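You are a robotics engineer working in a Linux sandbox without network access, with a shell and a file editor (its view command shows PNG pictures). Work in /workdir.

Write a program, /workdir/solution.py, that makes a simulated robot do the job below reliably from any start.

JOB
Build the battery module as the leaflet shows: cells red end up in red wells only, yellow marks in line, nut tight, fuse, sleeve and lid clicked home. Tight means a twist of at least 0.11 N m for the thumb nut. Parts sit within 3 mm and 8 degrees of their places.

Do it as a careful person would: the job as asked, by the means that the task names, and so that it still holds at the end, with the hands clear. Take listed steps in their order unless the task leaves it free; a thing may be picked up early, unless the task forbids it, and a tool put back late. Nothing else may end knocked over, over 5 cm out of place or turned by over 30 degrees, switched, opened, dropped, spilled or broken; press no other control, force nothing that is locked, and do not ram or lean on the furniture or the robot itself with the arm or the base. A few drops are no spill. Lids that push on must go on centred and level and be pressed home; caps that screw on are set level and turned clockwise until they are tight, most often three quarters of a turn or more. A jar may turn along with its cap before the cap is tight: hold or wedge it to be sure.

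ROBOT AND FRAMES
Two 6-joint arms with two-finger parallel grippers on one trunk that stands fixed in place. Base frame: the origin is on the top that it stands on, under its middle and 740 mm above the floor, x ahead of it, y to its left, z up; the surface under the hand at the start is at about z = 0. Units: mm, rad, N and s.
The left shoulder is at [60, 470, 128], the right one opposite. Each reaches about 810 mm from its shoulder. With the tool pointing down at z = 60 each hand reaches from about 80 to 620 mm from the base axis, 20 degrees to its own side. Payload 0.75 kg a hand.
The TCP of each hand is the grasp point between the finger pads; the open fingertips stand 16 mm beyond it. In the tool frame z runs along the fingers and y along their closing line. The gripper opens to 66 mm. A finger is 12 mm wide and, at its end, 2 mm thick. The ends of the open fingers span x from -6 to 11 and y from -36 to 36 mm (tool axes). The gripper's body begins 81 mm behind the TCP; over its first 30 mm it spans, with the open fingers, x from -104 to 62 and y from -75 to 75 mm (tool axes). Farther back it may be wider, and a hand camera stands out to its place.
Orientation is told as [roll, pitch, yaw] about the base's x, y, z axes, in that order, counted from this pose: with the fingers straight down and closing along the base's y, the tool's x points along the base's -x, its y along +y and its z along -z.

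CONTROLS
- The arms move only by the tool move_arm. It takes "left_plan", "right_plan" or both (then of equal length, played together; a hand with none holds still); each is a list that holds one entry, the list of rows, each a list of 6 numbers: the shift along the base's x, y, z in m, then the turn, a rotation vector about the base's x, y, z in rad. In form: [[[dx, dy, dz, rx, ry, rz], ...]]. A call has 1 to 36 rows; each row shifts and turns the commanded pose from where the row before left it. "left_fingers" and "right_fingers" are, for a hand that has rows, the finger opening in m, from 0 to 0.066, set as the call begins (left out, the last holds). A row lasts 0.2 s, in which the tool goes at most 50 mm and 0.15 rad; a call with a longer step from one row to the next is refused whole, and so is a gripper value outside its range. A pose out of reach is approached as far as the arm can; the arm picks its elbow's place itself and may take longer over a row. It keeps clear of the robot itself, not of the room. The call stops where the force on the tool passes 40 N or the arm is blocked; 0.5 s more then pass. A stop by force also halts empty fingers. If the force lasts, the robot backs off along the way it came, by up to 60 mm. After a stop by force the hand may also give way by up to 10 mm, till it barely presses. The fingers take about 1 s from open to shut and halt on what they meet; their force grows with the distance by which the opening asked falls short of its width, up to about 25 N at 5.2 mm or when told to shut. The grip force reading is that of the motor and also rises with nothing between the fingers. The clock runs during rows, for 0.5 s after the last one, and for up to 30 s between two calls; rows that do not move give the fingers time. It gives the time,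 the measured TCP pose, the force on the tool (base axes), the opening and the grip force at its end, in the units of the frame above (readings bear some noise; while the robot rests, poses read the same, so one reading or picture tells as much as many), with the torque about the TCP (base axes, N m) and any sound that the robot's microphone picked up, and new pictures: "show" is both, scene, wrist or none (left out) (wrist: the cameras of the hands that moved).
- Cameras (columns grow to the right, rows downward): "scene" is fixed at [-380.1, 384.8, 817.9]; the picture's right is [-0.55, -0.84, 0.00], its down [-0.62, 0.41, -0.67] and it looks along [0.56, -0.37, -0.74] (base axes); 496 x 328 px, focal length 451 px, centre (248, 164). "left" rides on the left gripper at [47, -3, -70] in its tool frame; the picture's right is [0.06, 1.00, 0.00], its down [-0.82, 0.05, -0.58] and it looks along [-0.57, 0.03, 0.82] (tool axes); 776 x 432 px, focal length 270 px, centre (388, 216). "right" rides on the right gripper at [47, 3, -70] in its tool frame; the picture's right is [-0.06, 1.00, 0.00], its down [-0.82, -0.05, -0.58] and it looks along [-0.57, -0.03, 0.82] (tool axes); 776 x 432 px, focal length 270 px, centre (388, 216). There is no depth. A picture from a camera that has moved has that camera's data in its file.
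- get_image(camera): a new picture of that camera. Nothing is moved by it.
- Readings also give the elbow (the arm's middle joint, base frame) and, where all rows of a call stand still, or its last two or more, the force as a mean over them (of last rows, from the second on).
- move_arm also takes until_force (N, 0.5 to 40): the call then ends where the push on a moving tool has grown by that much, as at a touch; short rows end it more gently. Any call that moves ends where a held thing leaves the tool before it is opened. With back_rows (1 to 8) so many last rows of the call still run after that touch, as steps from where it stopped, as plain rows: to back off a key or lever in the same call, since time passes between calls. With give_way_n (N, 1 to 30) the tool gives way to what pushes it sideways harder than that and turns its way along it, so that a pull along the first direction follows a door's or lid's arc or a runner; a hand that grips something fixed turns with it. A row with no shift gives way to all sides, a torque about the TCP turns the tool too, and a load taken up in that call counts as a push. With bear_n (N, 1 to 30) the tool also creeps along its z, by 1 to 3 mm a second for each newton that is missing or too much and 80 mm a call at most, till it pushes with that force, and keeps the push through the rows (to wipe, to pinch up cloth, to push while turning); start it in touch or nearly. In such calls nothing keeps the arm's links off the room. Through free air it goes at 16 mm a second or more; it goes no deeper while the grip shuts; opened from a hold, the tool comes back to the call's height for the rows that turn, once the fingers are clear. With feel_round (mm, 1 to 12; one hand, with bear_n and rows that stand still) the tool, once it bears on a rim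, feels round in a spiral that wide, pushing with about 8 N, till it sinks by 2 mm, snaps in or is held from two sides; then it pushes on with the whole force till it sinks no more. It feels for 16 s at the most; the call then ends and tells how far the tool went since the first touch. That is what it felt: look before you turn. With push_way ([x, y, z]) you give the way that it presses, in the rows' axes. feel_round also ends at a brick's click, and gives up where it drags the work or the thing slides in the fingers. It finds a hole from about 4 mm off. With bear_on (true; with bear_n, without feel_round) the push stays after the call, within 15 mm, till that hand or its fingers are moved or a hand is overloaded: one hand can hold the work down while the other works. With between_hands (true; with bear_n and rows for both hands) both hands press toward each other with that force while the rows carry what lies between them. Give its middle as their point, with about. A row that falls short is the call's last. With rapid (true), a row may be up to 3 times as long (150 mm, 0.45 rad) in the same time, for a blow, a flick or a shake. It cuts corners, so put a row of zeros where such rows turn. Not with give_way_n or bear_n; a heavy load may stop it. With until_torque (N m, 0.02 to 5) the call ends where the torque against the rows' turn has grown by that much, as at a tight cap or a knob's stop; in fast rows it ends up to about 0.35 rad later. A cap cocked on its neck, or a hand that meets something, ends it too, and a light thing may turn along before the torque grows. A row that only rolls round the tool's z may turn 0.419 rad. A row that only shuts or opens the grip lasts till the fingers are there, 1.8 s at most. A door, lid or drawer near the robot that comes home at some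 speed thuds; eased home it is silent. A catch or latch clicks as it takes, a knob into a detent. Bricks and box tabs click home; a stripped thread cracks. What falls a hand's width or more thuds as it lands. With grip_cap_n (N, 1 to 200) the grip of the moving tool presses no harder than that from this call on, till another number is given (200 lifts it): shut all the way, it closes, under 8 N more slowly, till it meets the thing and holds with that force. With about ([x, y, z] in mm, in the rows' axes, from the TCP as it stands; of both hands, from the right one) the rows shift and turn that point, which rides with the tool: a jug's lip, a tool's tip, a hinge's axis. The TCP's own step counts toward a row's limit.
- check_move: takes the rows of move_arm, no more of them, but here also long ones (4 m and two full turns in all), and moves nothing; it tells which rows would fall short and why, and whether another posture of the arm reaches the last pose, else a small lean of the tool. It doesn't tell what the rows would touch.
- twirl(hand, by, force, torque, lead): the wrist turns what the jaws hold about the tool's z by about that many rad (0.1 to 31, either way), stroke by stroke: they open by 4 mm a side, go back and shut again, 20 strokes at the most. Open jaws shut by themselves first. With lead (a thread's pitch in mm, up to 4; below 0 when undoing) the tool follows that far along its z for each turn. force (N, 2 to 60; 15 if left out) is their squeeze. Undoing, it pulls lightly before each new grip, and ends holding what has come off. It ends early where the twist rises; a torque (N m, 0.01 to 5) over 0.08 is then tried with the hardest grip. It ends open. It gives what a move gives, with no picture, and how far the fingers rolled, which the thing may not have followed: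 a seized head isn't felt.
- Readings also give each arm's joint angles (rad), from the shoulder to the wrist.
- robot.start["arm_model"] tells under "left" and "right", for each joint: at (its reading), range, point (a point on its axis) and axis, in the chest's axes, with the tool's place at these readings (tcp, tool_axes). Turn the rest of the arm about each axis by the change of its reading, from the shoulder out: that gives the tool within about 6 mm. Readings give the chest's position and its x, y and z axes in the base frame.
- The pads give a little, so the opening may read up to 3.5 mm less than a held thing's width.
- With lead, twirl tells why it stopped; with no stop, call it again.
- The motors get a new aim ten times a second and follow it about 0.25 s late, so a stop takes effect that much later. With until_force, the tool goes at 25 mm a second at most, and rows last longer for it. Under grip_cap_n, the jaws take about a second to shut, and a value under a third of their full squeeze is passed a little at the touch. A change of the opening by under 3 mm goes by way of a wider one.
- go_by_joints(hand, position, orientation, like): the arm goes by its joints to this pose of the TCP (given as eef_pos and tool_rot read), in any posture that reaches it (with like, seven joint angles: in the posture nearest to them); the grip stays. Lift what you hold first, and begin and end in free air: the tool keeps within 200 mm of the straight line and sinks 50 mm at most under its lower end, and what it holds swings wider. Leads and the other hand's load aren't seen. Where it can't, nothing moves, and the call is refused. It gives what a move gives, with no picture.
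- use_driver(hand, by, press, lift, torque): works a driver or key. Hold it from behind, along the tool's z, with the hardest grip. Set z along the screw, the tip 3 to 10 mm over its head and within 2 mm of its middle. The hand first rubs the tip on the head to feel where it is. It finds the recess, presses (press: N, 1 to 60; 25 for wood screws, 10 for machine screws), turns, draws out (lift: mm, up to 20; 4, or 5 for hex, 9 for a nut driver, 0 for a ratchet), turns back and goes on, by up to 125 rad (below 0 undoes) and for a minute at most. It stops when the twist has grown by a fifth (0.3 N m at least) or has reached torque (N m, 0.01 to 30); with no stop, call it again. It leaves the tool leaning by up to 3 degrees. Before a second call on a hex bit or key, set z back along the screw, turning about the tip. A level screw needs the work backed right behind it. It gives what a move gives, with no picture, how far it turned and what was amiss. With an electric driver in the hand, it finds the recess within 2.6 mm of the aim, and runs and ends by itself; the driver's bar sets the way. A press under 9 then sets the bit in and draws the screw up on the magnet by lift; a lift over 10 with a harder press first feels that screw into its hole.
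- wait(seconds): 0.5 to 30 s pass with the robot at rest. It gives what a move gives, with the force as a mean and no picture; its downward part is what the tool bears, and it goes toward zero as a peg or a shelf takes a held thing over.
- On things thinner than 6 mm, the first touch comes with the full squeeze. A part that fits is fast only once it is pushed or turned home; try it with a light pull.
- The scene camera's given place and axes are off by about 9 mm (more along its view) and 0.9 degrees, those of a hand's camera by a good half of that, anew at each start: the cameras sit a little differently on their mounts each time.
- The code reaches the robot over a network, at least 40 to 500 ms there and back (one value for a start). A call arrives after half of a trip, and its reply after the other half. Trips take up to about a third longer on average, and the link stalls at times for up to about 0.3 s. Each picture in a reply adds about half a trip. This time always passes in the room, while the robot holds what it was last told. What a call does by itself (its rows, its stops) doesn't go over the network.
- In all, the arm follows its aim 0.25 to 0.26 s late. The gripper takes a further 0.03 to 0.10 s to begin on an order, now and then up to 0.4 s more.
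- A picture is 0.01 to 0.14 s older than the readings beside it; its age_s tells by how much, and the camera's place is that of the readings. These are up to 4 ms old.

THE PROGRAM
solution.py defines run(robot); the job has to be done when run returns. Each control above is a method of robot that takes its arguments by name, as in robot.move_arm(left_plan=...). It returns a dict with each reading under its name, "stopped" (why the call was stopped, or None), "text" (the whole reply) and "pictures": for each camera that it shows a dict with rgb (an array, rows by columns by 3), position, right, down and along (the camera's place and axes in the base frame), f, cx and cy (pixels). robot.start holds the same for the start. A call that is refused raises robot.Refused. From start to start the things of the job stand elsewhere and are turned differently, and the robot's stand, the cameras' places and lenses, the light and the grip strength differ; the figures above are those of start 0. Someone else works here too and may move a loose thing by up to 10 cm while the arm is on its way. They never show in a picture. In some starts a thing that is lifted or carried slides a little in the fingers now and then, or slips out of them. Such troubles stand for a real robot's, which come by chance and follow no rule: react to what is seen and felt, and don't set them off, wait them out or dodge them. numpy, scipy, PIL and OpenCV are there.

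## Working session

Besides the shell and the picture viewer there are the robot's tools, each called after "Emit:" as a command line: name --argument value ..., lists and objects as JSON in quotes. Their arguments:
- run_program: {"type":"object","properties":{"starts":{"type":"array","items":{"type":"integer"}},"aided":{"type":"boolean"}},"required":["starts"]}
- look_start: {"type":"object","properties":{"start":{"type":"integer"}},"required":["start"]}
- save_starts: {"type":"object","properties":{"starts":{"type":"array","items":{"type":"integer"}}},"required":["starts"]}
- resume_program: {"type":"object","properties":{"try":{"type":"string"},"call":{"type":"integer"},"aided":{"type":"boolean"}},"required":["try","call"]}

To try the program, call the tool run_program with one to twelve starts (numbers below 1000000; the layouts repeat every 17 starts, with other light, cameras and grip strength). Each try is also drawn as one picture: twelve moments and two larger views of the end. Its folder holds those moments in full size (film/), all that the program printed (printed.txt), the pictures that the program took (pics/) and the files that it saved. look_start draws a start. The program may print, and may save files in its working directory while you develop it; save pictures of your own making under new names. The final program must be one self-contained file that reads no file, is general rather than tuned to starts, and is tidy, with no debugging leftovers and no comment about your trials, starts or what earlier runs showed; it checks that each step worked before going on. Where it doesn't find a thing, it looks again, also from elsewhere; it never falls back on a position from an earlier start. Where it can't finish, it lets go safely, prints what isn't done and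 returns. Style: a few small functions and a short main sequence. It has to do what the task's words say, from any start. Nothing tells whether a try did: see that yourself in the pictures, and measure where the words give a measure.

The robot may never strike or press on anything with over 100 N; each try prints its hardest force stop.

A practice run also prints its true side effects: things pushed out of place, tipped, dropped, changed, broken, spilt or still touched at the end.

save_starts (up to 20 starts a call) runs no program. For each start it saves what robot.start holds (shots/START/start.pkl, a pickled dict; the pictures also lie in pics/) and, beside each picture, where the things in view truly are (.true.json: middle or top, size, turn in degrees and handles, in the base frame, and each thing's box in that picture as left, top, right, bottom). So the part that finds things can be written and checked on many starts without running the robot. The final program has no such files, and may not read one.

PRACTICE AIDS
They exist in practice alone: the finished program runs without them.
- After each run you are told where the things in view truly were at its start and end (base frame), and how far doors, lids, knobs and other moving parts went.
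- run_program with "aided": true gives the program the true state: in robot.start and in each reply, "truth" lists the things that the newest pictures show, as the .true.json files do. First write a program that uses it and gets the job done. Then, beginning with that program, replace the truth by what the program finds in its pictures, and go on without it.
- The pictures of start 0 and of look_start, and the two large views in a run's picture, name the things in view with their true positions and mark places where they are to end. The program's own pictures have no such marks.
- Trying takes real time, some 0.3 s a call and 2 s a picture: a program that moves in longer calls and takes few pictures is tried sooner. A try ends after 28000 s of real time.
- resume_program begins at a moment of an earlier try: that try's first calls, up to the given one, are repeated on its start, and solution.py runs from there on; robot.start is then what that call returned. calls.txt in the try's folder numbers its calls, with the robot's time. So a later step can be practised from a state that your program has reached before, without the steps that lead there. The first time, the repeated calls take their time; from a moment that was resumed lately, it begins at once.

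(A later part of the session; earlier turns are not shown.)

Emit:
run_program --starts '[0,18,19,20,21,23,25,26,28,30,31,33]' --aided true

```text
start 0: the program ran to its end; ended at 1196 s after 673 calls; force stops 0; side effects: none; picture: runs/024_start0/film.png
truly, at the start (base frame, mm): battery cell middle [82.0, 242.0, 35.0], turned -32.0 degrees; battery cell middle [245.0, 208.0, 43.0], turned -58.0 degrees; battery cell middle [263.0, 278.0, 43.0], turned -58.0 degrees; battery cell middle [272.0, 166.0, 43.0], turned -58.0 degrees; battery cell middle [316.0, 193.0, 43.0], turned -58.0 degrees; battery cell middle [105.0, 27.0, 35.0], turned -120.0 degrees; battery cell middle [289.0, 236.0, 43.0], turned -58.0 degrees; link plate middle [76.0, -181.0, 25.0], turned 12.0 degrees; contact pillar middle [181.0, -215.0, 8.0], turned 57.0 degrees; contact pillar middle [343.0, 54.0, 8.0], turned 147.0 degrees; control board middle [304.0, -422.0, 8.0], turned -164.0 degrees; pink fuse middle [443.0, -184.0, 12.0], turned -112.0 degrees; module sleeve middle [329.0, -214.0, 68.0], turned -82.0 degrees; module lid middle [388.0, -405.0, 8.0], turned 49.0 degrees; module foot middle [231.0, -50.0, 31.0], turned -90.0 degrees; cell board middle [281.0, 201.0, 11.0], turned -58.0 degrees
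truly, at the end (base frame, mm): module sleeve middle [234.0, -50.0, 93.0], turned -78.0 degrees; module lid middle [234.0, -50.0, 161.0], turned 91.0 degrees; parts board middle [210.0, -345.0, 8.0], turned -90.0 degrees; cell board middle [278.0, 204.0, 11.0], turned -57.0 degrees; ring binder middle [610.0, -650.0, 159.0], turned -88.0 degrees; pencil middle [643.0, -494.0, 89.0], turned -29.0 degrees; pen middle [646.0, -525.0, 75.0], turned 29.0 degrees; marker pen middle [673.0, -493.0, 72.0], turned 17.0 degrees; pen middle [669.0, -538.0, 75.0], turned 91.0 degrees; pen pot middle [670.0, -510.0, 49.0], turned -90.0 degrees

start 18: the program ran to its end; ended at 1132 s after 624 calls; force stops 0; side effects: none; picture: runs/024_start18/film.png
truly, at the start (base frame, mm): battery cell middle [152.0, 289.0, 35.0], turned 97.0 degrees; battery cell middle [106.0, 194.0, 35.0], turned -45.0 degrees; battery cell middle [365.0, 301.0, 43.0], turned -100.0 degrees; battery cell middle [296.0, 211.0, 43.0], turned -100.0 degrees; battery cell middle [348.0, 202.0, 43.0], turned -100.0 degrees; battery cell middle [127.0, -5.0, 35.0], turned -151.0 degrees; battery cell middle [356.0, 251.0, 43.0], turned -100.0 degrees; link plate middle [238.0, -84.0, 25.0], turned -3.0 degrees; contact pillar middle [223.0, -166.0, 16.0], turned 155.0 degrees; contact pillar middle [152.0, 41.0, 8.0], turned -97.0 degrees; control board middle [375.0, -239.0, 23.0], turned -49.0 degrees; thumb nut middle [226.0, -370.0, 10.0], turned -26.0 degrees; pink fuse middle [309.0, -259.0, 6.0], turned 147.0 degrees; module sleeve middle [386.0, -95.0, 68.0], turned -88.0 degrees; module lid middle [381.0, -242.0, 8.0], turned -49.0 degrees; ring binder middle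 [660.0, -550.0, 159.0], turned -88.0 degrees
truly, at the end (base frame, mm): battery cell middle [284.0, 25.0, 60.0], turned 79.0 degrees; battery cell middle [263.0, 62.0, 60.0], turned -136.0 degrees; battery cell middle [262.0, 38.0, 60.0], turned -123.0 degrees; link plate middle [266.0, 39.0, 111.0], turned -132.0 degrees; control board middle [265.0, 38.0, 123.0], turned -134.0 degrees; thumb nut middle [264.0, 38.0, 134.0], turned -79.0 degrees; pink fuse middle [309.0, -259.0, 6.0], turned 147.0 degrees; module sleeve middle [386.0, -95.0, 68.0], turned -88.0 degrees; module lid middle [385.0, -238.0, 8.0], turned -48.0 degrees; module foot middle [280.0, 50.0, 31.0], turned -91.0 degrees; cell board middle [320.0, 236.0, 11.0], turned -99.0 degrees; ring binder middle [660.0, -550.0, 159.0], turned -88.0 degrees; leaflet middle [585.0, 172.0, 133.0], turned -101.0 degrees; parts board middle [224.0, -237.0, 8.0], turned -78.0 degrees
call budget spent in step 11

start 19: the program ran to its end; ended at 919 s after 634 calls; force stops 0; side effects: mod board is still touched; picture: runs/024_start19/film.png
truly, at the start (base frame, mm): battery cell middle [174.0, 366.0, 35.0], turned -21.0 degrees; battery cell middle [298.0, 312.0, 43.0], turned -95.0 degrees; battery cell middle [354.0, 356.0, 43.0], turned -95.0 degrees; battery cell middle [127.0, 243.0, 35.0], turned 123.0 degrees; battery cell middle [345.0, 257.0, 43.0], turned -95.0 degrees; battery cell middle [189.0, 33.0, 35.0], turned 134.0 degrees; battery cell middle [349.0, 307.0, 43.0], turned -95.0 degrees; link plate middle [166.0, 154.0, 25.0], turned 106.0 degrees; contact pillar middle [140.0, -324.0, 6.0], turned -19.0 degrees; contact pillar middle [190.0, -114.0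, 6.0], turned -11.0 degrees; control board middle [488.0, -248.0, 16.0], turned -145.0 degrees; thumb nut middle [92.0, -16.0, 10.0], turned -157.0 degrees; pink fuse middle [362.0, -301.0, 12.0], turned -164.0 degrees; module sleeve middle [373.0, -83.0, 68.0], turned -70.0 degrees; module lid middle [441.0, -206.0, 8.0], turned -75.0 degrees; ring binder middle [660.0, -550.0, 159.0], turned -88.0 degrees
truly, at the end (base frame, mm): battery cell middle [286.0, 25.0, 60.0], turned -75.0 degrees; battery cell middle [264.0, 62.0, 60.0], turned -101.0 degrees; battery cell middle [264.0, 37.0, 60.0], turned -139.0 degrees; link plate middle [286.0, 49.0, 110.0], turned -90.0 degrees; control board middle [286.0, 49.0, 123.0], turned -90.0 degrees; thumb nut middle [92.0, -16.0, 10.0], turned -157.0 degrees; pink fuse middle [362.0, -301.0, 12.0], turned -164.0 degrees; module sleeve middle [373.0, -83.0, 68.0], turned -70.0 degrees; module lid middle [440.0, -206.0, 8.0], turned -76.0 degrees; module foot middle [281.0, 50.0, 30.0], turned -90.0 degrees; cell board middle [318.0, 286.0, 11.0], turned -95.0 degrees; parts board middle [187.0, -227.0, 8.0], turned -109.0 degrees; leaflet middle [602.0, 201.0, 133.0], turned -98.0 degrees; ring binder middle [660.0, -550.0, 159.0], turned -88.0 degrees; pencil middle [693.0, -394.0, 89.0], turned -29.0 degrees; pen middle [696.0, -425.0, 75.0], turned 29.0 degrees
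call budget spent in step 10

start 20: the program ran to its end; ended at 1016 s after 620 calls; force stops 0; side effects: none; picture: runs/024_start20/film.png
truly, at the start (base frame, mm): battery cell middle [60.0, 288.0, 35.0], turned 179.0 degrees; battery cell middle [247.0, 250.0, 43.0], turned -77.0 degrees; battery cell middle [287.0, 311.0, 43.0], turned -77.0 degrees; battery cell middle [259.0, 201.0, 43.0], turned -77.0 degrees; battery cell middle [309.0, 213.0, 43.0], turned -77.0 degrees; battery cell middle [146.0, -65.0, 35.0], turned -111.0 degrees; battery cell middle [298.0, 262.0, 43.0], turned -77.0 degrees; link plate middle [28.0, 137.0, 25.0], turned 65.0 degrees; control board middle [204.0, -362.0, 16.0], turned 2.0 degrees; thumb nut middle [440.0, -373.0, 10.0], turned 86.0 degrees; pink fuse middle [153.0, 29.0, 12.0], turned -116.0 degrees; module sleeve middle [429.0, -135.0, 68.0], turned 166.0 degrees; module lid middle [416.0, -249.0, 8.0], turned -89.0 degrees; module foot middle [231.0, 0.0, 31.0], turned -90.0 degrees; cell board middle [278.0, 232.0, 11.0], turned -77.0 degrees; leaflet middle [542.0, 166.0, 133.0], turned -93.0 degrees
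truly, at the end (base frame, mm): battery cell middle [236.0, -24.0, 60.0], turned 174.0 degrees; battery cell middle [214.0, 12.0, 60.0], turned -78.0 degrees; battery cell middle [256.0, -12.0, 60.0], turned -102.0 degrees; battery cell middle [235.0, 0.0, 60.0], turned -99.0 degrees; battery cell middle [214.0, -12.0, 60.0], turned -102.0 degrees; battery cell middle [257.0, 13.0, 60.0], turned -163.0 degrees; battery cell middle [236.0, 25.0, 60.0], turned -102.0 degrees; link plate middle [192.0, 174.0, 31.0], turned 6.0 degrees; control board middle [193.0, 160.0, 21.0], turned 5.0 degrees; pink fuse middle [153.0, 29.0, 12.0], turned -116.0 degrees; module sleeve middle [429.0, -135.0, 68.0], turned 166.0 degrees; module lid middle [416.0, -249.0, 8.0], turned -89.0 degrees; parts board middle [223.0, -264.0, 8.0], turned -89.0 degrees; cell board middle [275.0, 234.0, 11.0], turned -76.0 degrees; ring binder middle [609.0, -602.0, 159.0], turned -86.0 degrees; pencil middle [643.0, -444.0, 89.0], turned -29.0 degrees
Not built in: thumb nut, fuse, sleeve, lid (right hand out of reach, approached as far as the arm can).

start 21: the program ran to its end; ended at 1105 s after 725 calls; force stops 0; side effects: mod fuse is still touched; picture: runs/024_start21/film.png
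truly, at the start (base frame, mm): battery cell middle [114.0, 324.0, 35.0], turned 66.0 degrees; battery cell middle [345.0, 283.0, 43.0], turned -110.0 degrees; battery cell middle [411.0, 312.0, 43.0], turned -110.0 degrees; battery cell middle [328.0, 236.0, 43.0], turned -110.0 degrees; battery cell middle [377.0, 218.0, 43.0], turned -110.0 degrees; battery cell middle [178.0, 83.0, 35.0], turned 96.0 degrees; battery cell middle [394.0, 265.0, 43.0], turned -110.0 degrees; link plate middle [248.0, -146.0, 25.0], turned -2.0 degrees; contact pillar middle [369.0, -396.0, 8.0], turned 122.0 degrees; control board middle [486.0, -256.0, 23.0], turned -48.0 degrees; thumb nut middle [163.0, 12.0, 10.0], turned -96.0 degrees; pink fuse middle [185.0, -248.0, 12.0], turned -65.0 degrees; module sleeve middle [407.0, -108.0, 68.0], turned -7.0 degrees; module lid middle [494.0, -255.0, 8.0], turned -146.0 degrees; module foot middle [281.0, 0.0, 31.0], turned -90.0 degrees; cell board middle [361.0, 251.0, 11.0], turned -110.0 degrees
truly, at the end (base frame, mm): battery cell middle [307.0, 13.0, 60.0], turned 153.0 degrees; battery cell middle [307.0, -11.0, 60.0], turned -133.0 degrees; link plate middle [272.0, -12.0, 110.0], turned -100.0 degrees; control board middle [271.0, -12.0, 123.0], turned -101.0 degrees; thumb nut middle [272.0, -12.0, 133.0], turned 167.0 degrees; pink fuse middle [282.0, -32.0, 150.0], turned -89.0 degrees; module sleeve middle [407.0, -108.0, 68.0], turned -7.0 degrees; module lid middle [494.0, -255.0, 8.0], turned -146.0 degrees; module foot middle [281.0, 0.0, 31.0], turned -90.0 degrees; parts board middle [260.0, -295.0, 8.0], turned -90.0 degrees; cell board middle [357.0, 253.0, 11.0], turned -108.0 degrees; leaflet middle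 [613.0, 155.0, 133.0], turned -95.0 degrees; ring binder middle [660.0, -600.0, 159.0], turned -88.0 degrees; pencil middle [693.0, -444.0, 89.0], turned -29.0 degrees; pen middle [696.0, -475.0, 75.0], turned 29.0 degrees
call budget spent in step 12

start 23: the program ran to its end; ended at 1304 s after 724 calls; force stops 0; side effects: mod cell board is still touched; picture: runs/024_start23/film.png
truly, at the start (base frame, mm): battery cell middle [159.0, 250.0, 35.0], turned 174.0 degrees; battery cell middle [267.0, 267.0, 43.0], turned -109.0 degrees; battery cell middle [333.0, 297.0, 43.0], turned -109.0 degrees; battery cell middle [251.0, 220.0, 43.0], turned -109.0 degrees; battery cell middle [300.0, 203.0, 43.0], turned -109.0 degrees; battery cell middle [391.0, -28.0, 35.0], turned 128.0 degrees; battery cell middle [316.0, 250.0, 43.0], turned -109.0 degrees; link plate middle [130.0, -77.0, 25.0], turned -97.0 degrees; contact pillar middle [251.0, -114.0, 8.0], turned -150.0 degrees; contact pillar middle [482.0, -241.0, 8.0], turned -123.0 degrees; control board middle [173.0, -303.0, 8.0], turned -90.0 degrees; thumb nut middle [202.0, -443.0, 10.0], turned -24.0 degrees; pink fuse middle [339.0, -419.0, 12.0], turned -128.0 degrees; module sleeve middle [440.0, -110.0, 68.0], turned -99.0 degrees; module lid middle [410.0, -332.0, 8.0], turned -53.0 degrees; cell board middle [284.0, 235.0, 11.0], turned -109.0 degrees
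truly, at the end (base frame, mm): battery cell middle [264.0, 12.0, 60.0], turned -158.0 degrees; battery cell middle [263.0, -13.0, 60.0], turned -136.0 degrees; battery cell middle [286.0, 24.0, 60.0], turned -127.0 degrees; link plate middle [291.0, 17.0, 110.0], turned -144.0 degrees; contact pillar middle [278.0, 35.0, 107.0], turned 178.0 degrees; control board middle [291.0, 17.0, 123.0], turned -145.0 degrees; thumb nut middle [291.0, 17.0, 133.0], turned -40.0 degrees; pink fuse middle [339.0, -419.0, 12.0], turned -128.0 degrees; module sleeve middle [440.0, -110.0, 68.0], turned -99.0 degrees; module lid middle [410.0, -332.0, 8.0], turned -53.0 degrees; cell board middle [246.0, -67.0, 159.0], turned -135.0 degrees; module foot middle [281.0, 0.0, 31.0], turned -91.0 degrees; parts board middle [260.0, -295.0, 8.0], turned -90.0 degrees; leaflet middle [617.0, 77.0, 133.0], turned -91.0 degrees; ring binder middle [660.0, -600.0, 159.0], turned -88.0 degrees; pencil middle [693.0, -444.0, 89.0], turned -29.0 degrees
call budget spent in step 11

start 25: the program ran to its end; ended at 1358 s after 777 calls; force stops 0; side effects: mod fuse is still touched; picture: runs/024_start25/film.png
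truly, at the start (base frame, mm): battery cell middle [198.0, 259.0, 35.0], turned -115.0 degrees; battery cell middle [326.0, 245.0, 43.0], turned -103.0 degrees; battery cell middle [388.0, 282.0, 43.0], turned -103.0 degrees; battery cell middle [314.0, 196.0, 43.0], turned -103.0 degrees; battery cell middle [365.0, 184.0, 43.0], turned -103.0 degrees; battery cell middle [112.0, 24.0, 35.0], turned 97.0 degrees; battery cell middle [376.0, 233.0, 43.0], turned -103.0 degrees; link plate middle [169.0, -72.0, 25.0], turned 2.0 degrees; contact pillar middle [296.0, -106.0, 8.0], turned -26.0 degrees; contact pillar middle [417.0, -204.0, 8.0], turned 46.0 degrees; control board middle [531.0, -246.0, 23.0], turned -107.0 degrees; thumb nut middle [439.0, -322.0, 10.0], turned 99.0 degrees; pink fuse middle [255.0, -113.0, 12.0], turned -103.0 degrees; module sleeve middle [432.0, -21.0, 68.0], turned -4.0 degrees; module lid middle [528.0, -245.0, 8.0], turned 31.0 degrees; module foot middle [281.0, 0.0, 31.0], turned -90.0 degrees
truly, at the end (base frame, mm): battery cell middle [286.0, 1.0, 60.0], turned -108.0 degrees; battery cell middle [306.0, 13.0, 60.0], turned 173.0 degrees; battery cell middle [307.0, -11.0, 60.0], turned -136.0 degrees; battery cell middle [264.0, 13.0, 60.0], turned -103.0 degrees; battery cell middle [285.0, 25.0, 60.0], turned -121.0 degrees; battery cell middle [286.0, -24.0, 60.0], turned 117.0 degrees; battery cell middle [265.0, -12.0, 60.0], turned -133.0 degrees; link plate middle [286.0, 2.0, 110.0], turned -148.0 degrees; contact pillar middle [298.0, -16.0, 107.0], turned -7.0 degrees; contact pillar middle [275.0, 21.0, 107.0], turned -34.0 degrees; control board middle [286.0, 2.0, 122.0], turned -147.0 degrees; thumb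 nut middle [286.0, 2.0, 133.0], turned 57.0 degrees; pink fuse middle [288.0, -17.0, 134.0], turned -91.0 degrees; module sleeve middle [432.0, -21.0, 68.0], turned -4.0 degrees; module lid middle [528.0, -245.0, 8.0], turned 31.0 degrees; module foot middle [281.0, 0.0, 30.0], turned -89.0 degrees
call budget spent in step 12

start 26: the program ran to its end; ended at 1229 s after 730 calls; force stops 0; side effects: none; picture: runs/024_start26/film.png
truly, at the start (base frame, mm): battery cell middle [65.0, 239.0, 35.0], turned -16.0 degrees; battery cell middle [62.0, 83.0, 35.0], turned -37.0 degrees; battery cell middle [223.0, 264.0, 43.0], turned -65.0 degrees; battery cell middle [218.0, 151.0, 43.0], turned -65.0 degrees; battery cell middle [265.0, 173.0, 43.0], turned -65.0 degrees; battery cell middle [76.0, -133.0, 35.0], turned -134.0 degrees; battery cell middle [244.0, 219.0, 43.0], turned -65.0 degrees; link plate middle [-36.0, -192.0, 25.0], turned -129.0 degrees; contact pillar middle [403.0, -274.0, 8.0], turned -61.0 degrees; contact pillar middle [52.0, -93.0, 8.0], turned 59.0 degrees; control board middle [373.0, -386.0, 20.0], turned -45.0 degrees; thumb nut middle [251.0, -487.0, 10.0], turned 123.0 degrees; pink fuse middle [260.0, -364.0, 12.0], turned 104.0 degrees; module sleeve middle [287.0, -167.0, 68.0], turned -20.0 degrees; module lid middle [335.0, -413.0, 8.0], turned -86.0 degrees; module foot middle [181.0, -50.0, 31.0], turned -90.0 degrees
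truly, at the end (base frame, mm): module sleeve middle [185.0, -50.0, 93.0], turned -93.0 degrees; module lid middle [185.0, -50.0, 161.0], turned -91.0 degrees; parts board middle [160.0, -345.0, 8.0], turned -90.0 degrees; pencil middle [593.0, -494.0, 89.0], turned -29.0 degrees; ring binder middle [558.0, -655.0, 159.0], turned -85.0 degrees; pen middle [596.0, -525.0, 75.0], turned 29.0 degrees; cell board middle [229.0, 188.0, 11.0], turned -64.0 degrees; marker pen middle [623.0, -493.0, 72.0], turned 17.0 degrees; pen middle [619.0, -538.0, 75.0], turned 91.0 degrees; pen middle [645.0, -496.0, 75.0], turned -152.0 degrees; pen pot middle [620.0, -510.0, 49.0], turned -90.0 degrees; pencil middle [648.0, -526.0, 89.0], turned 150.0 degrees

start 28: the program ran to its end; ended at 1083 s after 664 calls; force stops 0; side effects: mod cell board tipped; picture: runs/024_start28/film.png
truly, at the start (base frame, mm): battery cell middle [108.0, 156.0, 35.0], turned -46.0 degrees; battery cell middle [171.0, 224.0, 35.0], turned -43.0 degrees; battery cell middle [334.0, 236.0, 43.0], turned -74.0 degrees; battery cell middle [312.0, 125.0, 43.0], turned -74.0 degrees; battery cell middle [361.0, 140.0, 43.0], turned -74.0 degrees; battery cell middle [247.0, -166.0, 35.0], turned -145.0 degrees; battery cell middle [348.0, 188.0, 43.0], turned -74.0 degrees; link plate middle [119.0, -216.0, 25.0], turned -22.0 degrees; control board middle [231.0, -478.0, 13.0], turned 55.0 degrees; thumb nut middle [498.0, -441.0, 10.0], turned 106.0 degrees; pink fuse middle [317.0, -177.0, 12.0], turned 53.0 degrees; module sleeve middle [403.0, -180.0, 68.0], turned 14.0 degrees; module lid middle [511.0, -322.0, 8.0], turned -87.0 degrees; module foot middle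 [281.0, -50.0, 31.0], turned -90.0 degrees; cell board middle [330.0, 157.0, 11.0], turned -74.0 degrees; leaflet middle [629.0, 23.0, 133.0], turned -104.0 degrees
truly, at the end (base frame, mm): battery cell middle [264.0, -38.0, 60.0], turned 44.0 degrees; battery cell middle [286.0, -75.0, 60.0], turned -115.0 degrees; battery cell middle [264.0, -62.0, 60.0], turned -118.0 degrees; battery cell middle [307.0, -38.0, 60.0], turned -160.0 degrees; battery cell middle [285.0, -26.0, 60.0], turned -100.0 degrees; battery cell middle [285.0, -50.0, 60.0], turned -153.0 degrees; battery cell middle [307.0, -63.0, 60.0], turned -86.0 degrees; link plate middle [281.0, -27.0, 113.0], turned 31.0 degrees; contact pillar middle [293.0, -47.0, 111.0], turned -108.0 degrees; control board middle [282.0, -27.0, 126.0], turned 33.0 degrees; thumb nut middle [284.0, -24.0, 141.0], turned 167.0 degrees; pink fuse middle [317.0, -177.0, 12.0], turned 53.0 degrees; module sleeve middle [403.0, -180.0, 68.0], turned 14.0 degrees; module lid middle [511.0, -322.0, 8.0], turned -87.0 degrees; parts board middle [282.0, -370.0, 8.0], turned -92.0 degrees; pencil middle [693.0, -494.0, 89.0], turned -29.0 degrees
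call budget spent in step 11

start 30: the program ran to its end; ended at 1122 s after 614 calls; force stops 0; side effects: none; picture: runs/024_start30/film.png
truly, at the start (base frame, mm): battery cell middle [163.0, 184.0, 35.0], turned -26.0 degrees; battery cell middle [255.0, 244.0, 43.0], turned -91.0 degrees; battery cell middle [308.0, 293.0, 43.0], turned -91.0 degrees; battery cell middle [255.0, 194.0, 43.0], turned -91.0 degrees; battery cell middle [307.0, 194.0, 43.0], turned -91.0 degrees; battery cell middle [181.0, 83.0, 35.0], turned 172.0 degrees; battery cell middle [307.0, 243.0, 43.0], turned -91.0 degrees; link plate middle [374.0, 47.0, 25.0], turned -163.0 degrees; contact pillar middle [210.0, -120.0, 8.0], turned 30.0 degrees; control board middle [112.0, -37.0, 8.0], turned 156.0 degrees; thumb nut middle [145.0, -151.0, 10.0], turned 55.0 degrees; pink fuse middle [244.0, -167.0, 12.0], turned -170.0 degrees; module sleeve middle [343.0, -171.0, 68.0], turned -108.0 degrees; module lid middle [445.0, -338.0, 8.0], turned -12.0 degrees; module foot middle [231.0, 0.0, 31.0], turned -90.0 degrees; cell board middle [281.0, 219.0, 11.0], turned -91.0 degrees
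truly, at the end (base frame, mm): battery cell middle [236.0, 0.0, 60.0], turned -27.0 degrees; battery cell middle [214.0, 12.0, 60.0], turned -90.0 degrees; battery cell middle [257.0, -13.0, 60.0], turned -108.0 degrees; battery cell middle [257.0, 12.0, 60.0], turned -180.0 degrees; battery cell middle [235.0, 24.0, 60.0], turned -103.0 degrees; battery cell middle [214.0, -13.0, 60.0], turned -133.0 degrees; link plate middle [252.0, -12.0, 110.0], turned -110.0 degrees; contact pillar middle [273.0, -20.0, 107.0], turned -43.0 degrees; control board middle [252.0, -12.0, 123.0], turned -111.0 degrees; thumb nut middle [252.0, -12.0, 139.0], turned -81.0 degrees; pink fuse middle [244.0, -167.0, 12.0], turned -170.0 degrees; module sleeve middle [343.0, -171.0, 68.0], turned -108.0 degrees; module lid middle [445.0, -338.0, 8.0], turned -12.0 degrees; ring binder middle [610.0, -600.0, 159.0], turned -88.0 degrees; pencil middle [643.0, -444.0, 89.0], turned -29.0 degrees; pen middle [646.0, -475.0, 75.0], turned 29.0 degrees
Not built in: thumb nut, fuse, sleeve, lid (the thumb nut is not where it was).

start 31: the program ran to its end; ended at 1454 s after 742 calls; force stops 0; side effects: none; picture: runs/024_start31/film.png
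truly, at the start (base frame, mm): battery cell middle [135.0, 316.0, 35.0], turned -58.0 degrees; battery cell middle [128.0, 146.0, 35.0], turned -27.0 degrees; battery cell middle [400.0, 241.0, 43.0], turned -109.0 degrees; battery cell middle [318.0, 163.0, 43.0], turned -109.0 degrees; battery cell middle [367.0, 146.0, 43.0], turned -109.0 degrees; battery cell middle [194.0, -140.0, 35.0], turned 56.0 degrees; battery cell middle [384.0, 194.0, 43.0], turned -109.0 degrees; link plate middle [396.0, -75.0, 25.0], turned -83.0 degrees; contact pillar middle [185.0, -184.0, 8.0], turned -169.0 degrees; control board middle [585.0, -278.0, 16.0], turned 55.0 degrees; thumb nut middle [411.0, -366.0, 10.0], turned 83.0 degrees; pink fuse middle [309.0, -192.0, 12.0], turned -37.0 degrees; module sleeve middle [382.0, -238.0, 68.0], turned -85.0 degrees; module lid middle [584.0, -343.0, 8.0], turned 8.0 degrees; module foot middle [281.0, -50.0, 31.0], turned -90.0 degrees; cell board middle [351.0, 178.0, 11.0], turned -109.0 degrees
truly, at the end (base frame, mm): module sleeve middle [285.0, -50.0, 93.0], turned -104.0 degrees; module lid middle [285.0, -50.0, 161.0], turned 90.0 degrees; parts board middle [260.0, -345.0, 8.0], turned -90.0 degrees; cell board middle [344.0, 184.0, 11.0], turned -109.0 degrees; ring binder middle [660.0, -650.0, 159.0], turned -88.0 degrees; pencil middle [693.0, -494.0, 89.0], turned -29.0 degrees; pen middle [696.0, -525.0, 75.0], turned 29.0 degrees

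start 33: the program ran to its end; ended at 1252 s after 788 calls; force stops 0; side effects: none; picture: runs/024_start33/film.png
truly, at the start (base frame, mm): battery cell middle [264.0, 451.0, 35.0], turned 73.0 degrees; battery cell middle [336.0, 301.0, 43.0], turned -99.0 degrees; battery cell middle [395.0, 342.0, 43.0], turned -99.0 degrees; battery cell middle [329.0, 251.0, 43.0], turned -99.0 degrees; battery cell middle [380.0, 244.0, 43.0], turned -99.0 degrees; battery cell middle [165.0, 168.0, 35.0], turned -140.0 degrees; battery cell middle [388.0, 293.0, 43.0], turned -99.0 degrees; link plate middle [414.0, 34.0, 25.0], turned -178.0 degrees; contact pillar middle [239.0, -186.0, 6.0], turned 2.0 degrees; control board middle [292.0, -364.0, 18.0], turned 47.0 degrees; thumb nut middle [191.0, -252.0, 10.0], turned -68.0 degrees; pink fuse middle [286.0, -208.0, 20.0], turned -45.0 degrees; module sleeve middle [383.0, -90.0, 68.0], turned 103.0 degrees; module lid middle [455.0, -277.0, 8.0], turned 143.0 degrees; ring binder middle [660.0, -550.0, 159.0], turned -88.0 degrees; parts board middle [303.0, -272.0, 8.0], turned -75.0 degrees
truly, at the end (base frame, mm): module sleeve middle [284.0, 50.0, 93.0], turned -91.0 degrees; module lid middle [284.0, 50.0, 161.0], turned -90.0 degrees; cell board middle [355.0, 274.0, 11.0], turned -98.0 degrees; parts board middle [303.0, -273.0, 8.0], turned -75.0 degrees; ring binder middle [660.0, -550.0, 159.0], turned -88.0 degrees; leaflet middle [574.0, 160.0, 133.0], turned -91.0 degrees; pencil middle [693.0, -394.0, 89.0], turned -29.0 degrees; pen middle [696.0, -425.0, 75.0], turned 29.0 degrees
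```

```bash
cd /workdir; cat tmp/p1.txt; cat > dev/brief.sh <<'E'
#!/bin/bash
# brief.sh RUN : troubles, relays and repeated taps per start
for d in /workdir/runs/$1_start*; do echo "--- ${d##*/}"; awk '/^== step/{st=$3; n=0} /^   level/{n++; if(n>1+(st==13)) printf "[%s tap%d %s]", st, n, $2} /^TROUBLE/{printf "\n  s%s %s", st, substr($0,9,75)} /RELAY/{printf "\n  s%s RELAY %s %s %s", st, $2,$3,$6} END{print ""}' $d/notes.txt | head -n ${2:-14}; done
E
chmod +x dev/brief.sh; dev/brief.sh 024
```

```text
15 23 s label -2 018_start16 [284.  54.] 15s l0 l0 l0 l1 l7 l7 l7 pl:l1 pi:l1 pi:l9(45>-45)=>l2 bo:r3 nu:r4=>l0 fu:r1 sl:r3 li:r3
15 25 s label -1 018_start2 [291.  50.] 19s l0 l0 l0 l2 l7 l7 l7 pl:l1 pi:r8(-45>45)=>l1 pi:l20(30>-60) bo:r4 nu:l5(-30>-30)=>l0 fu:r1 sl:r1 li:r3
14 24 s label 0 018_start1 [290.  51.] 23s l0 l1 l1 l8(60>-30)=>l0 l7 l7 l7 pl:l2 pi:l1 pi:l5(30>30) bo:r2 nu:r4=>l0 fu:r8(-45>45)=>r1 sl:r1 li:NONE
15 27 s label 2 018_start14 [286. -51.] 14s r0 r4 l1 l3 l8 l9 l9 pl:r0 pi:r0 pi:r3 bo:r2 nu:l4=>r0 fu:r8(30>30) sl:r0 li:r0
--- 024_start0
[4 tap2 17.3][10 tap2 9.0][10 tap3 0.9]
  s11 477 right hand out of reach, approached as far as the arm can
  s11 543 stopped in row 26 (right hand): the torque grew by the amount asked; th
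--- 024_start18

  s11 RELAY 424 4.3 thumb
  s11 517 stopped in row 31 (left hand): the torque grew by the amount asked; the
  s11 542 the thumb nut does not stay at its place
  s11 590 no thumb nut can be taken
--- 024_start19

  s8 RELAY 316 7.4 pillar[9 tap2 -0.1][10 tap2 21.5][10 tap3 19.4][10 tap4 8.1][10 tap5 8.2][10 tap6 8.9][10 tap7 8.2][10 tap8 20.3][10 tap9 20.5][10 tap10 19.4]
  s10 589 the control board does not go home
--- 024_start20
[10 tap2 9.1][10 tap3 21.3][10 tap4 0.3]
  s11 558 the thumb nut does not stay at its place
  s11 RELAY 605 5.6 thumb
  s11 608 right hand out of reach, approached as far as the arm can
  s11 RELAY 608 5.9 thumb
  s11 609 right hand out of reach, approached as far as the arm can
  s11 RELAY 609 6.0 thumb
  s11 610 right hand out of reach, approached as far as the arm can
  s11 RELAY 610 6.3 thumb
  s11 611 right hand out of reach, approached as far as the arm can
  s11 RELAY 611 6.6 thumb
  s11 612 right hand out of reach, approached as far as the arm can
  s11 RELAY 612 6.6 thumb
  s11 613 right hand out of reach, approached as far as the arm can
--- 024_start21

  s11 513 stopped in row 32 (right hand): the torque grew by the amount asked; th[12 tap2 6.1][12 tap3 18.9][12 tap4 22.4][12 tap5 22.4][12 tap6 22.7][12 tap7 22.7][12 tap8 22.4][12 tap9 22.6][12 tap10 22.4]
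  s12 606 the fuse does not go home[12 tap11 8.4][12 tap12 6.0][12 tap13 6.5][12 tap14 4.5][12 tap15 8.7][12 tap16 7.3]
--- 024_start23
[2 tap2 28.4][2 tap3 0.9][3 tap2 28.1][3 tap3 0.1][10 tap2 8.1][10 tap3 20.2][10 tap4 20.0][10 tap5 -0.2]
  s11 RELAY 524 5.7 thumb
  s11 616 stopped in row 4 (right hand): the torque grew by the amount asked; the
  s11 640 the thumb nut does not stay at its place
  s11 RELAY 688 7.1 thumb
  s11 691 the thumb nut is not where it was
  s11 RELAY 691 7.0 thumb
  s11 693 the thumb nut is not where it was[11 tap2 7.0]
--- 024_start25
[10 tap2 8.5][10 tap3 8.6][10 tap4 0.7]
  s11 548 stopped in row 33 (right hand): the torque grew by the amount asked; th
  s11 569 stopped in row 3 (right hand): the torque grew by the amount asked; the[12 tap2 -1.3][12 tap3 -1.6][12 tap4 -1.7][12 tap5 -1.8][12 tap6 -1.6][12 tap7 -1.2][12 tap8 -0.9][12 tap9 -0.8]
--- 024_start26
[10 tap2 8.4][10 tap3 20.7][10 tap4 7.9][10 tap5 20.0][10 tap6 7.9][10 tap7 8.0][10 tap8 19.9][10 tap9 0.1]
  s11 598 stopped in row 30 (right hand): the torque grew by the amount asked; th
--- 024_start28

  s2 130 the cell is not where it was
  s10 395 right hand out of reach, approached as far as the arm can
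  s10 401 right hand out of reach, approached as far as the arm can
  s10 408 right hand out of reach, approached as far as the arm can
  s10 414 right hand out of reach, approached as far as the arm can[10 tap2 0.3]
  s11 502 the thumb nut does not stay at its place
  s11 RELAY 549 6.3 thumb
  s11 559 the thumb nut is not in the fingers
  s11 RELAY 559 6.7 thumb
  s11 562 the thumb nut is not where it was
  s11 RELAY 562 3.9 thumb
  s11 564 the thumb nut is not where it was
  s11 RELAY 564 7.4 thumb
--- 024_start30
[0 tap2 -0.5]
  s11 478 stopped in row 6 (right hand): the held thing left the tool; the comman
  s11 497 the thumb nut does not stay at its place
  s11 545 no thumb nut can be taken
  s11 594 the thumb nut is not where it was
  s11 596 the thumb nut is not where it was
  s11 RELAY 596 6.2 thumb
  s11 598 the thumb nut is not where it was
  s11 RELAY 598 5.4 thumb
  s11 600 the thumb nut is not where it was
  s11 RELAY 600 5.5 thumb
  s11 602 the thumb nut is not where it was
  s11 RELAY 602 5.8 thumb
  s11 604 the thumb nut is not where it was
--- 024_start31

  s9 370 the pillar is not where it was[9 tap2 -0.1]
  s11 RELAY 464 6.5 thumb
  s11 467 the thumb nut is not where it was
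  s11 RELAY 467 7.2 thumb
  s11 470 the thumb nut is not where it was
  s11 RELAY 470 5.5 thumb
  s11 473 the thumb nut is not where it was
  s11 586 stopped in row 30 (right hand): the torque grew by the amount asked; th
  s12 598 the fuse is too close to something
  s12 RELAY 598 0.0 sleeve[13 tap3 0.1]
--- 024_start33

  s9 RELAY 365 9.2 pillar[10 tap2 9.0][10 tap3 20.8][10 tap4 20.2][10 tap5 7.5][10 tap6 7.9][10 tap7 0.1]
  s11 RELAY 570 3.8 thumb
  s11 658 stopped in row 28 (left hand): the torque grew by the amount asked; the
```

```bash
cd /workdir && ls && wc -l src/* dev/* && cat src/10_geometry.py src/40_arm.py
```

```text
dev
exp
pics
runs
shots
solution.py
src
start0
tmp
   122 src/10_geometry.py
   122 src/20_solids.py
    46 src/25_shapes.py
   187 src/30_vision.py
   156 src/40_arm.py
    61 src/45_ways.py
    98 src/50_parts.py
    49 src/55_bench.py
   152 src/60_finding.py
   116 src/70_plan.py
   149 src/80_handling.py
   101 src/85_survey.py
   190 src/90_building.py
    17 dev/bias.py
    24 dev/bias2.py
     3 dev/brief.sh
     3 dev/build.sh
    19 dev/c1.py
     9 dev/c2.py
    22 dev/c3.py
    11 dev/c4.py
    11 dev/c5.py
    11 dev/cal1.py
     8 dev/ch1.py
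    71 dev/debug.py
     4 dev/ed.py
    32 dev/fit_sag.py
    17 dev/geo_foot.py
    35 dev/lib0.py
    56 dev/lib1.py
    10 dev/list.py
    18 dev/mont.py
     8 dev/moved.py
     3 dev/notes.sh
    67 dev/off.py
    38 dev/p1.py
     4 dev/par.sh
    16 dev/plot.py
    15 dev/s1.py
    16 dev/s2.py
    34 dev/s3.py
    33 dev/s4.py
    23 dev/s5.py
     9 dev/s6.py
    11 dev/s7.py
     8 dev/show.py
  1549 dev/sol.py
     5 dev/t1.py
    10 dev/t2.py
    26 dev/t3.py
    18 dev/t4.py
     9 dev/t5.py
    14 dev/t6.py
    24 dev/t7.py
    12 dev/t8.py
   128 dev/vis1.py
  4010 total
"""Builds the battery module with two soft arms that are guided by their hand cameras.

Poses are 4 x 4 matrices in the base frame, in mm. A part's own frame stands on its
lowest point, turned as the part is to sit in the module.
"""
import collections
import contextlib
import copy
import functools
import itertools

import cv2
import numpy as np
from numpy.linalg import inv, norm
from scipy.optimize import least_squares
from scipy.spatial.distance import cdist
from scipy.spatial.transform import Rotation
from scipy.stats import qmc

UP = np.array([0.0, 0.0, 1.0])


class Trouble(Exception):
    """A step did not go as meant."""


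# ---------------------------------------------------------------- poses

def shift(x=0.0, y=0.0, z=0.0):
    return np.array([[1, 0, 0, x], [0, 1, 0, y], [0, 0, 1, z], [0, 0, 0, 1.0]])


def turn_x(angle):
    c, s = np.cos(angle), np.sin(angle)
    return np.array([[1, 0, 0, 0], [0, c, -s, 0], [0, s, c, 0], [0, 0, 0, 1]])


def turn_y(angle):
    c, s = np.cos(angle), np.sin(angle)
    return np.array([[c, 0, s, 0], [0, 1, 0, 0], [-s, 0, c, 0], [0, 0, 0, 1]])


def turn_z(angle):
    c, s = np.cos(angle), np.sin(angle)
    return np.array([[c, -s, 0, 0], [s, c, 0, 0], [0, 0, 1, 0], [0, 0, 0, 1]])


def pointing(yaw, lean=0.0):
    """A tool whose camera faces the way of yaw and whose fingers lean that way from straight down."""
    return turn_z(yaw) @ turn_y(np.pi - lean)


def carry(pose, points):
    return np.asarray(points, float) @ pose[:3, :3].T + pose[:3, 3]


def nudge(pose, step):
    """The pose after a shift and a turn (rotation vector) in its own axes."""
    change = shift(*step[:3])
    change[:3, :3] = cv2.Rodrigues(np.array(step[3:], float))[0]
    return pose @ change


def between(pose, other):
    """The nudge that leads from one pose to the other."""
    change = inv(pose) @ other
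    return np.r_[change[:3, 3], Rotation.from_matrix(change[:3, :3]).as_rotvec()]


def scatter(frame, reach, count=1500):
    """Moves that fill a range evenly; its reach is in mm and mrad of the frame's axes."""
    steps = np.zeros((count, 6))
    steps[:, np.nonzero(reach)[0]] = 2 * qmc.Halton(np.count_nonzero(reach), scramble=False).random(count) - 1
    steps *= reach * MILLI
    moves = np.tile(np.eye(4), (count, 1, 1))
    moves[:, :3, 3], moves[:, :3, :3] = steps[:, :3], Rotation.from_rotvec(steps[:, 3:]).as_matrix()
    return frame @ moves @ inv(frame)


def heading(vector):
    return np.arctan2(vector[1], vector[0])


def around(count):
    return np.arange(count) * 2 * np.pi / count


# ---------------------------------------------------------------- kinematics

UPPER_ARM, FOREARM, HAND, CRANK = 305.9, 300.0, 199.75, 0.1959
JOINT_LOW = np.array([-2.9, -1.5, 0.52, -2.6, 0.25, -2.92])
JOINT_HIGH = np.array([2.9, 1.15, 2.75, 2.6, 2.12, 2.92])
FRICTION_BAND = np.array([4.4, 11.2, 5.9, 2.0, 1.5, 4.0]) / 1000
MILLI = np.array([1, 1, 1, 1e-3, 1e-3, 1e-3])


def forward(q):
    """The tool's pose from the shoulder."""
    upper, fore = q[1] + CRANK, q[1] + q[2]
    wrist = shift(UPPER_ARM * np.sin(upper) + FOREARM * np.sin(fore), 0,
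                  UPPER_ARM * np.cos(upper) + FOREARM * np.cos(fore))
    return turn_z(q[0]) @ wrist @ turn_y(fore) @ turn_z(q[3]) @ turn_y(q[4]) @ turn_z(q[5]) @ shift(z=HAND)


def inverse(pose, least_bend=0.0):
    """The joint angles for a tool pose from the shoulder; a stretched arm where it is too far."""
    wrist = pose[:3, 3] - HAND * pose[:3, 2]
    bend = np.arccos(np.clip((wrist @ wrist - UPPER_ARM ** 2 - FOREARM ** 2) / (2 * UPPER_ARM * FOREARM), -1, 1))
    bend = max(bend, least_bend)
    upper = (np.arctan2(np.hypot(*wrist[:2]), wrist[2])
             - np.arctan2(FOREARM * np.sin(bend), UPPER_ARM + FOREARM * np.cos(bend)))
    hand = (turn_z(heading(wrist)) @ turn_y(upper + bend)).T @ pose
    return np.array([heading(wrist), upper - CRANK, bend + CRANK, heading(hand[:, 2]),
                     np.arccos(np.clip(hand[2, 2], -1, 1)), np.arctan2(hand[2, 1], -hand[2, 0])])


def sag(q):
    """How far the arm's weight bends the joints from their aim."""
    upper, fore = np.sin(q[1] + CRANK), np.sin(q[1] + q[2])
    out = (turn_y(q[1] + q[2]) @ turn_z(q[3]) @ turn_y(q[4]))[0, 2]
    return np.array([0, 26.5 * upper + 2.3 * fore + 7.6 * out, 13.4 * fore - 6.2 * out, 0, 4.5 * out, 0]) / 1000


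# ---------------------------------------------------------------- the arms

def camera_pose(picture):
    pose = shift(*picture['position'])
    pose[:3, :3] = Rotation.from_matrix(np.c_[picture['right'], picture['down'], picture['along']]).as_matrix()
    return pose


class Arm:
    """One arm. It keeps the commanded pose (aim), the joints' slack, the errors of its readings,
    the part in its fingers (load) and that part's pose in the tool's frame (held)."""

    # camera mount, joint zeros and stand, in mm and mrad
    ERROR_SPREAD = np.array([5, 5, 10, 12, 12, 12, 40, 40, 40, 40, 40, 40, 30, 30, 3, 15, 15])

    def __init__(self, robot, hand):
        self.robot, self.hand, self.side = robot, hand, 1 if hand == 'left' else -1
        self.shoulder, self.home = shift(60, 470 * self.side, 128), shift(300, 450 * self.side, 250) @ pointing(0, 0.3)
        self.sightings, self.clicks, self.slack = [], 0, np.zeros(6)
        self.load = self.held = None
        self.read(robot.start)
        self.given_mount = inv(self.shoulder @ forward(self.q)) @ camera_pose(robot.start['pictures'][hand])
        self.assume(np.zeros(17))
        self.aim = shift(*forward(self.q - sag(self.q))[:3, 3]) @ pointing(0)

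    def assume(self, errors):
        self.errors, self.zeros = errors, errors[6:12] / 1000
        self.mount = nudge(self.given_mount, errors[:6] * MILLI)
        self.stand = nudge(self.shoulder, np.r_[errors[12:], 0] * MILLI)

    def tool_at(self, q):
        return self.stand @ forward(q + self.zeros)

    def joints_for(self, pose):
        return inverse(inv(self.stand) @ pose) - self.zeros

    def joints_near(self, pose):
        """The joint angles that bring the tool as near to the pose as their ranges allow."""
        return np.clip(inverse(inv(self.stand) @ pose, JOINT_LOW[2] + self.zeros[2] - CRANK - 0.05) - self.zeros,
                       JOINT_LOW - 0.05, JOINT_HIGH + 0.05)

    @property
    def tool(self):
        return self.tool_at(self.q)

    def note(self, view, fit, of_fingers=False):
        """Keeps a sighting of the foot, or of the own fingers, for the calibration."""
        doubt = 0.25 * inv(fit.information) + np.diag((MILLI * [0.3, 0.3, 0.3, 2, 2, 2]) ** 2)
        self.sightings.append((None if of_fingers else view.q, inv(view.camera) @ fit.pose,
                               np.linalg.cholesky(inv(doubt)).T))

    def calibrate(self, foot):
        def misses(errors):
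            self.assume(errors)
            return np.concatenate([errors / self.ERROR_SPREAD] + [
                weight @ between(np.eye(4) if q is None else inv(self.tool_at(q)) @ foot, self.mount @ seen)
                for q, seen, weight in self.sightings])

        self.assume(least_squares(misses, self.errors, loss='soft_l1', f_scale=2, ftol=1e-4,
                                  x_scale=self.ERROR_SPREAD).x)

    def listen(self, reply):
        self.clicks += any(sound in str(reply.get('heard')) for sound in ('snap', 'click'))
        return reply

    def read(self, reply):
        self.reply, self.opening = self.listen(reply), reply[f'{self.hand}_gripper_width']
        self.upthrust = reply[f'{self.hand}_wrist_force'][2]
        pose = shift(*reply[f'{self.hand}_eef_pos'])
        pose[:3, :3] = Rotation.from_euler('xyz', reply[f'{self.hand}_tool_rot']).as_matrix()
        self.q = inverse(inv(self.shoulder) @ pose @ pointing(0))
        self.twist = pose[:3, 2] @ reply[f'{self.hand}_ft_torque']

    def send(self, aims, opening=None, **options):
        """Leads the commanded pose through the aims, in rows that are short enough."""
        rows, aim_before, q_before = [], inverse(self.aim), self.q
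        for aim in aims:
            step = aim[:3, 3] - self.aim[:3, 3]
            turn = Rotation.from_matrix(aim[:3, :3] @ self.aim[:3, :3].T).as_rotvec()
            count = int(max(norm(step) / 48, norm(turn) / 0.145)) + 1
            step = np.round(step / count, 1)
            rows += [[*(step / 1000).tolist(), *(turn / count).tolist()]] * count
            self.aim = shift(*(self.aim[:3, 3] + count * step - aim[:3, 3])) @ aim
        if opening is not None:
            options[f'{self.hand}_fingers'] = float(np.clip(opening, 0, 66)) / 1000
        for first in range(0, len(rows), 36):
            self.read(self.robot.move_arm(**{f'{self.hand}_plan': [rows[first:first + 36]]}, **options))
            short = [key for key in self.reply if 'out of reach' in key]
            if self.reply['stopped'] or short:
                self.aim, self.slack = forward(self.q), np.zeros(6)
                raise Trouble(self.reply['stopped'] or short[0])
        asked, went = inverse(self.aim) - aim_before, self.q - q_before
        self.slack = np.where((np.abs(went) > 1e-3) & (asked * went > 0), np.sign(went) * FRICTION_BAND,
                              np.clip(self.slack + asked - went, -FRICTION_BAND, FRICTION_BAND))

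    def follow(self, path, **options):
        """Goes through the joint angles of the path, aiming off by the sag and the friction."""
        aims, slack = [], self.slack
        for before, q in zip([self.q, *path], path):
            slack = np.clip(slack + 3 * (q - before), -FRICTION_BAND, FRICTION_BAND)
            aims.append(forward(q - sag(q) + 0.8 * slack))
        self.send(aims + aims[-1:], **options)

    def line(self, start, end, pace=30):
        """Joint angles along a straight way of the tool."""
        step = between(start, end)
        count = int(max(norm(step[:3]), 300 * norm(step[3:])) / pace) + 1
        return [self.joints_near(nudge(start, step * (k + 1) / count)) for k in range(count)]

    def swing(self, start, end):
        """Joint angles along an even turn of all joints."""
        probes = [self.tool_at(q) for q in np.linspace(start, end, 6)]
        steps = [between(*pair) for pair in zip(probes, probes[1:])]
        count = int(5 * max(max(norm(step[:3]) / 36, norm(step[3:]) / 0.12) for step in steps)) + 1
        return list(np.linspace(start, end, count + 1)[1:])

    def push(self, step, pace=4, **options):
        """Shifts the commanded pose, and leaves the tool to follow as far as it can."""
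        step = (forward(self.joints_for(shift(*step) @ self.tool)) - forward(self.q))[:3, 3]
        count = int(norm(step) / pace) + 1
        aims = [shift(*(step * (k + 1) / count)) @ self.aim for k in range(count)]
        self.send(aims + aims[-1:], **options)

    def steer(self, wanted, **options):
        """Shifts the tool a little, aiming so much farther as the joints' slack will swallow."""
        tool, step = self.tool, np.array(wanted, float)
        rates = np.array([self.joints_for(shift(*axis) @ tool) - self.q for axis in np.eye(3)]).T
        levers = np.array([self.tool_at(self.q + each / 1000)[:3, 3] - tool[:3, 3] for each in np.eye(6)]).T * 1000
        for _ in range(60):
            wound = self.slack + rates @ step
            step += 0.6 * (wanted - levers @ (wound - np.clip(wound, -FRICTION_BAND, FRICTION_BAND)))
        self.push(step, **options)

    def roll(self, angle, **options):
        """Turns the last joint alone, to the angle or till it is stopped; gives the torque against a clockwise turn."""
        *others, start = inverse(self.aim)
        angles = np.linspace(start, angle, int(abs(angle - start) / 0.14) + 2)[1:]
        try:
            self.send([forward([*others, each]) for each in (*angles, angle, angle)], **options)
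        except Trouble:
            self.send([forward([*others, self.q[5]])] * 2)
        return self.twist

    def anchor(self):
        """Reckons the commanded pose afresh from where the tool hangs in free air."""
        self.aim = forward(self.q - sag(self.q) + 0.8 * self.slack)

    def grip(self, opening, **options):
        self.send([self.aim] * 2, opening, **options)

    def look(self):
        picture = self.listen(self.robot.get_image(camera=self.hand))['pictures'][self.hand]
        self.q = inverse(inv(self.shoulder) @ camera_pose(picture) @ inv(self.given_mount))
        return View(self, picture)
```

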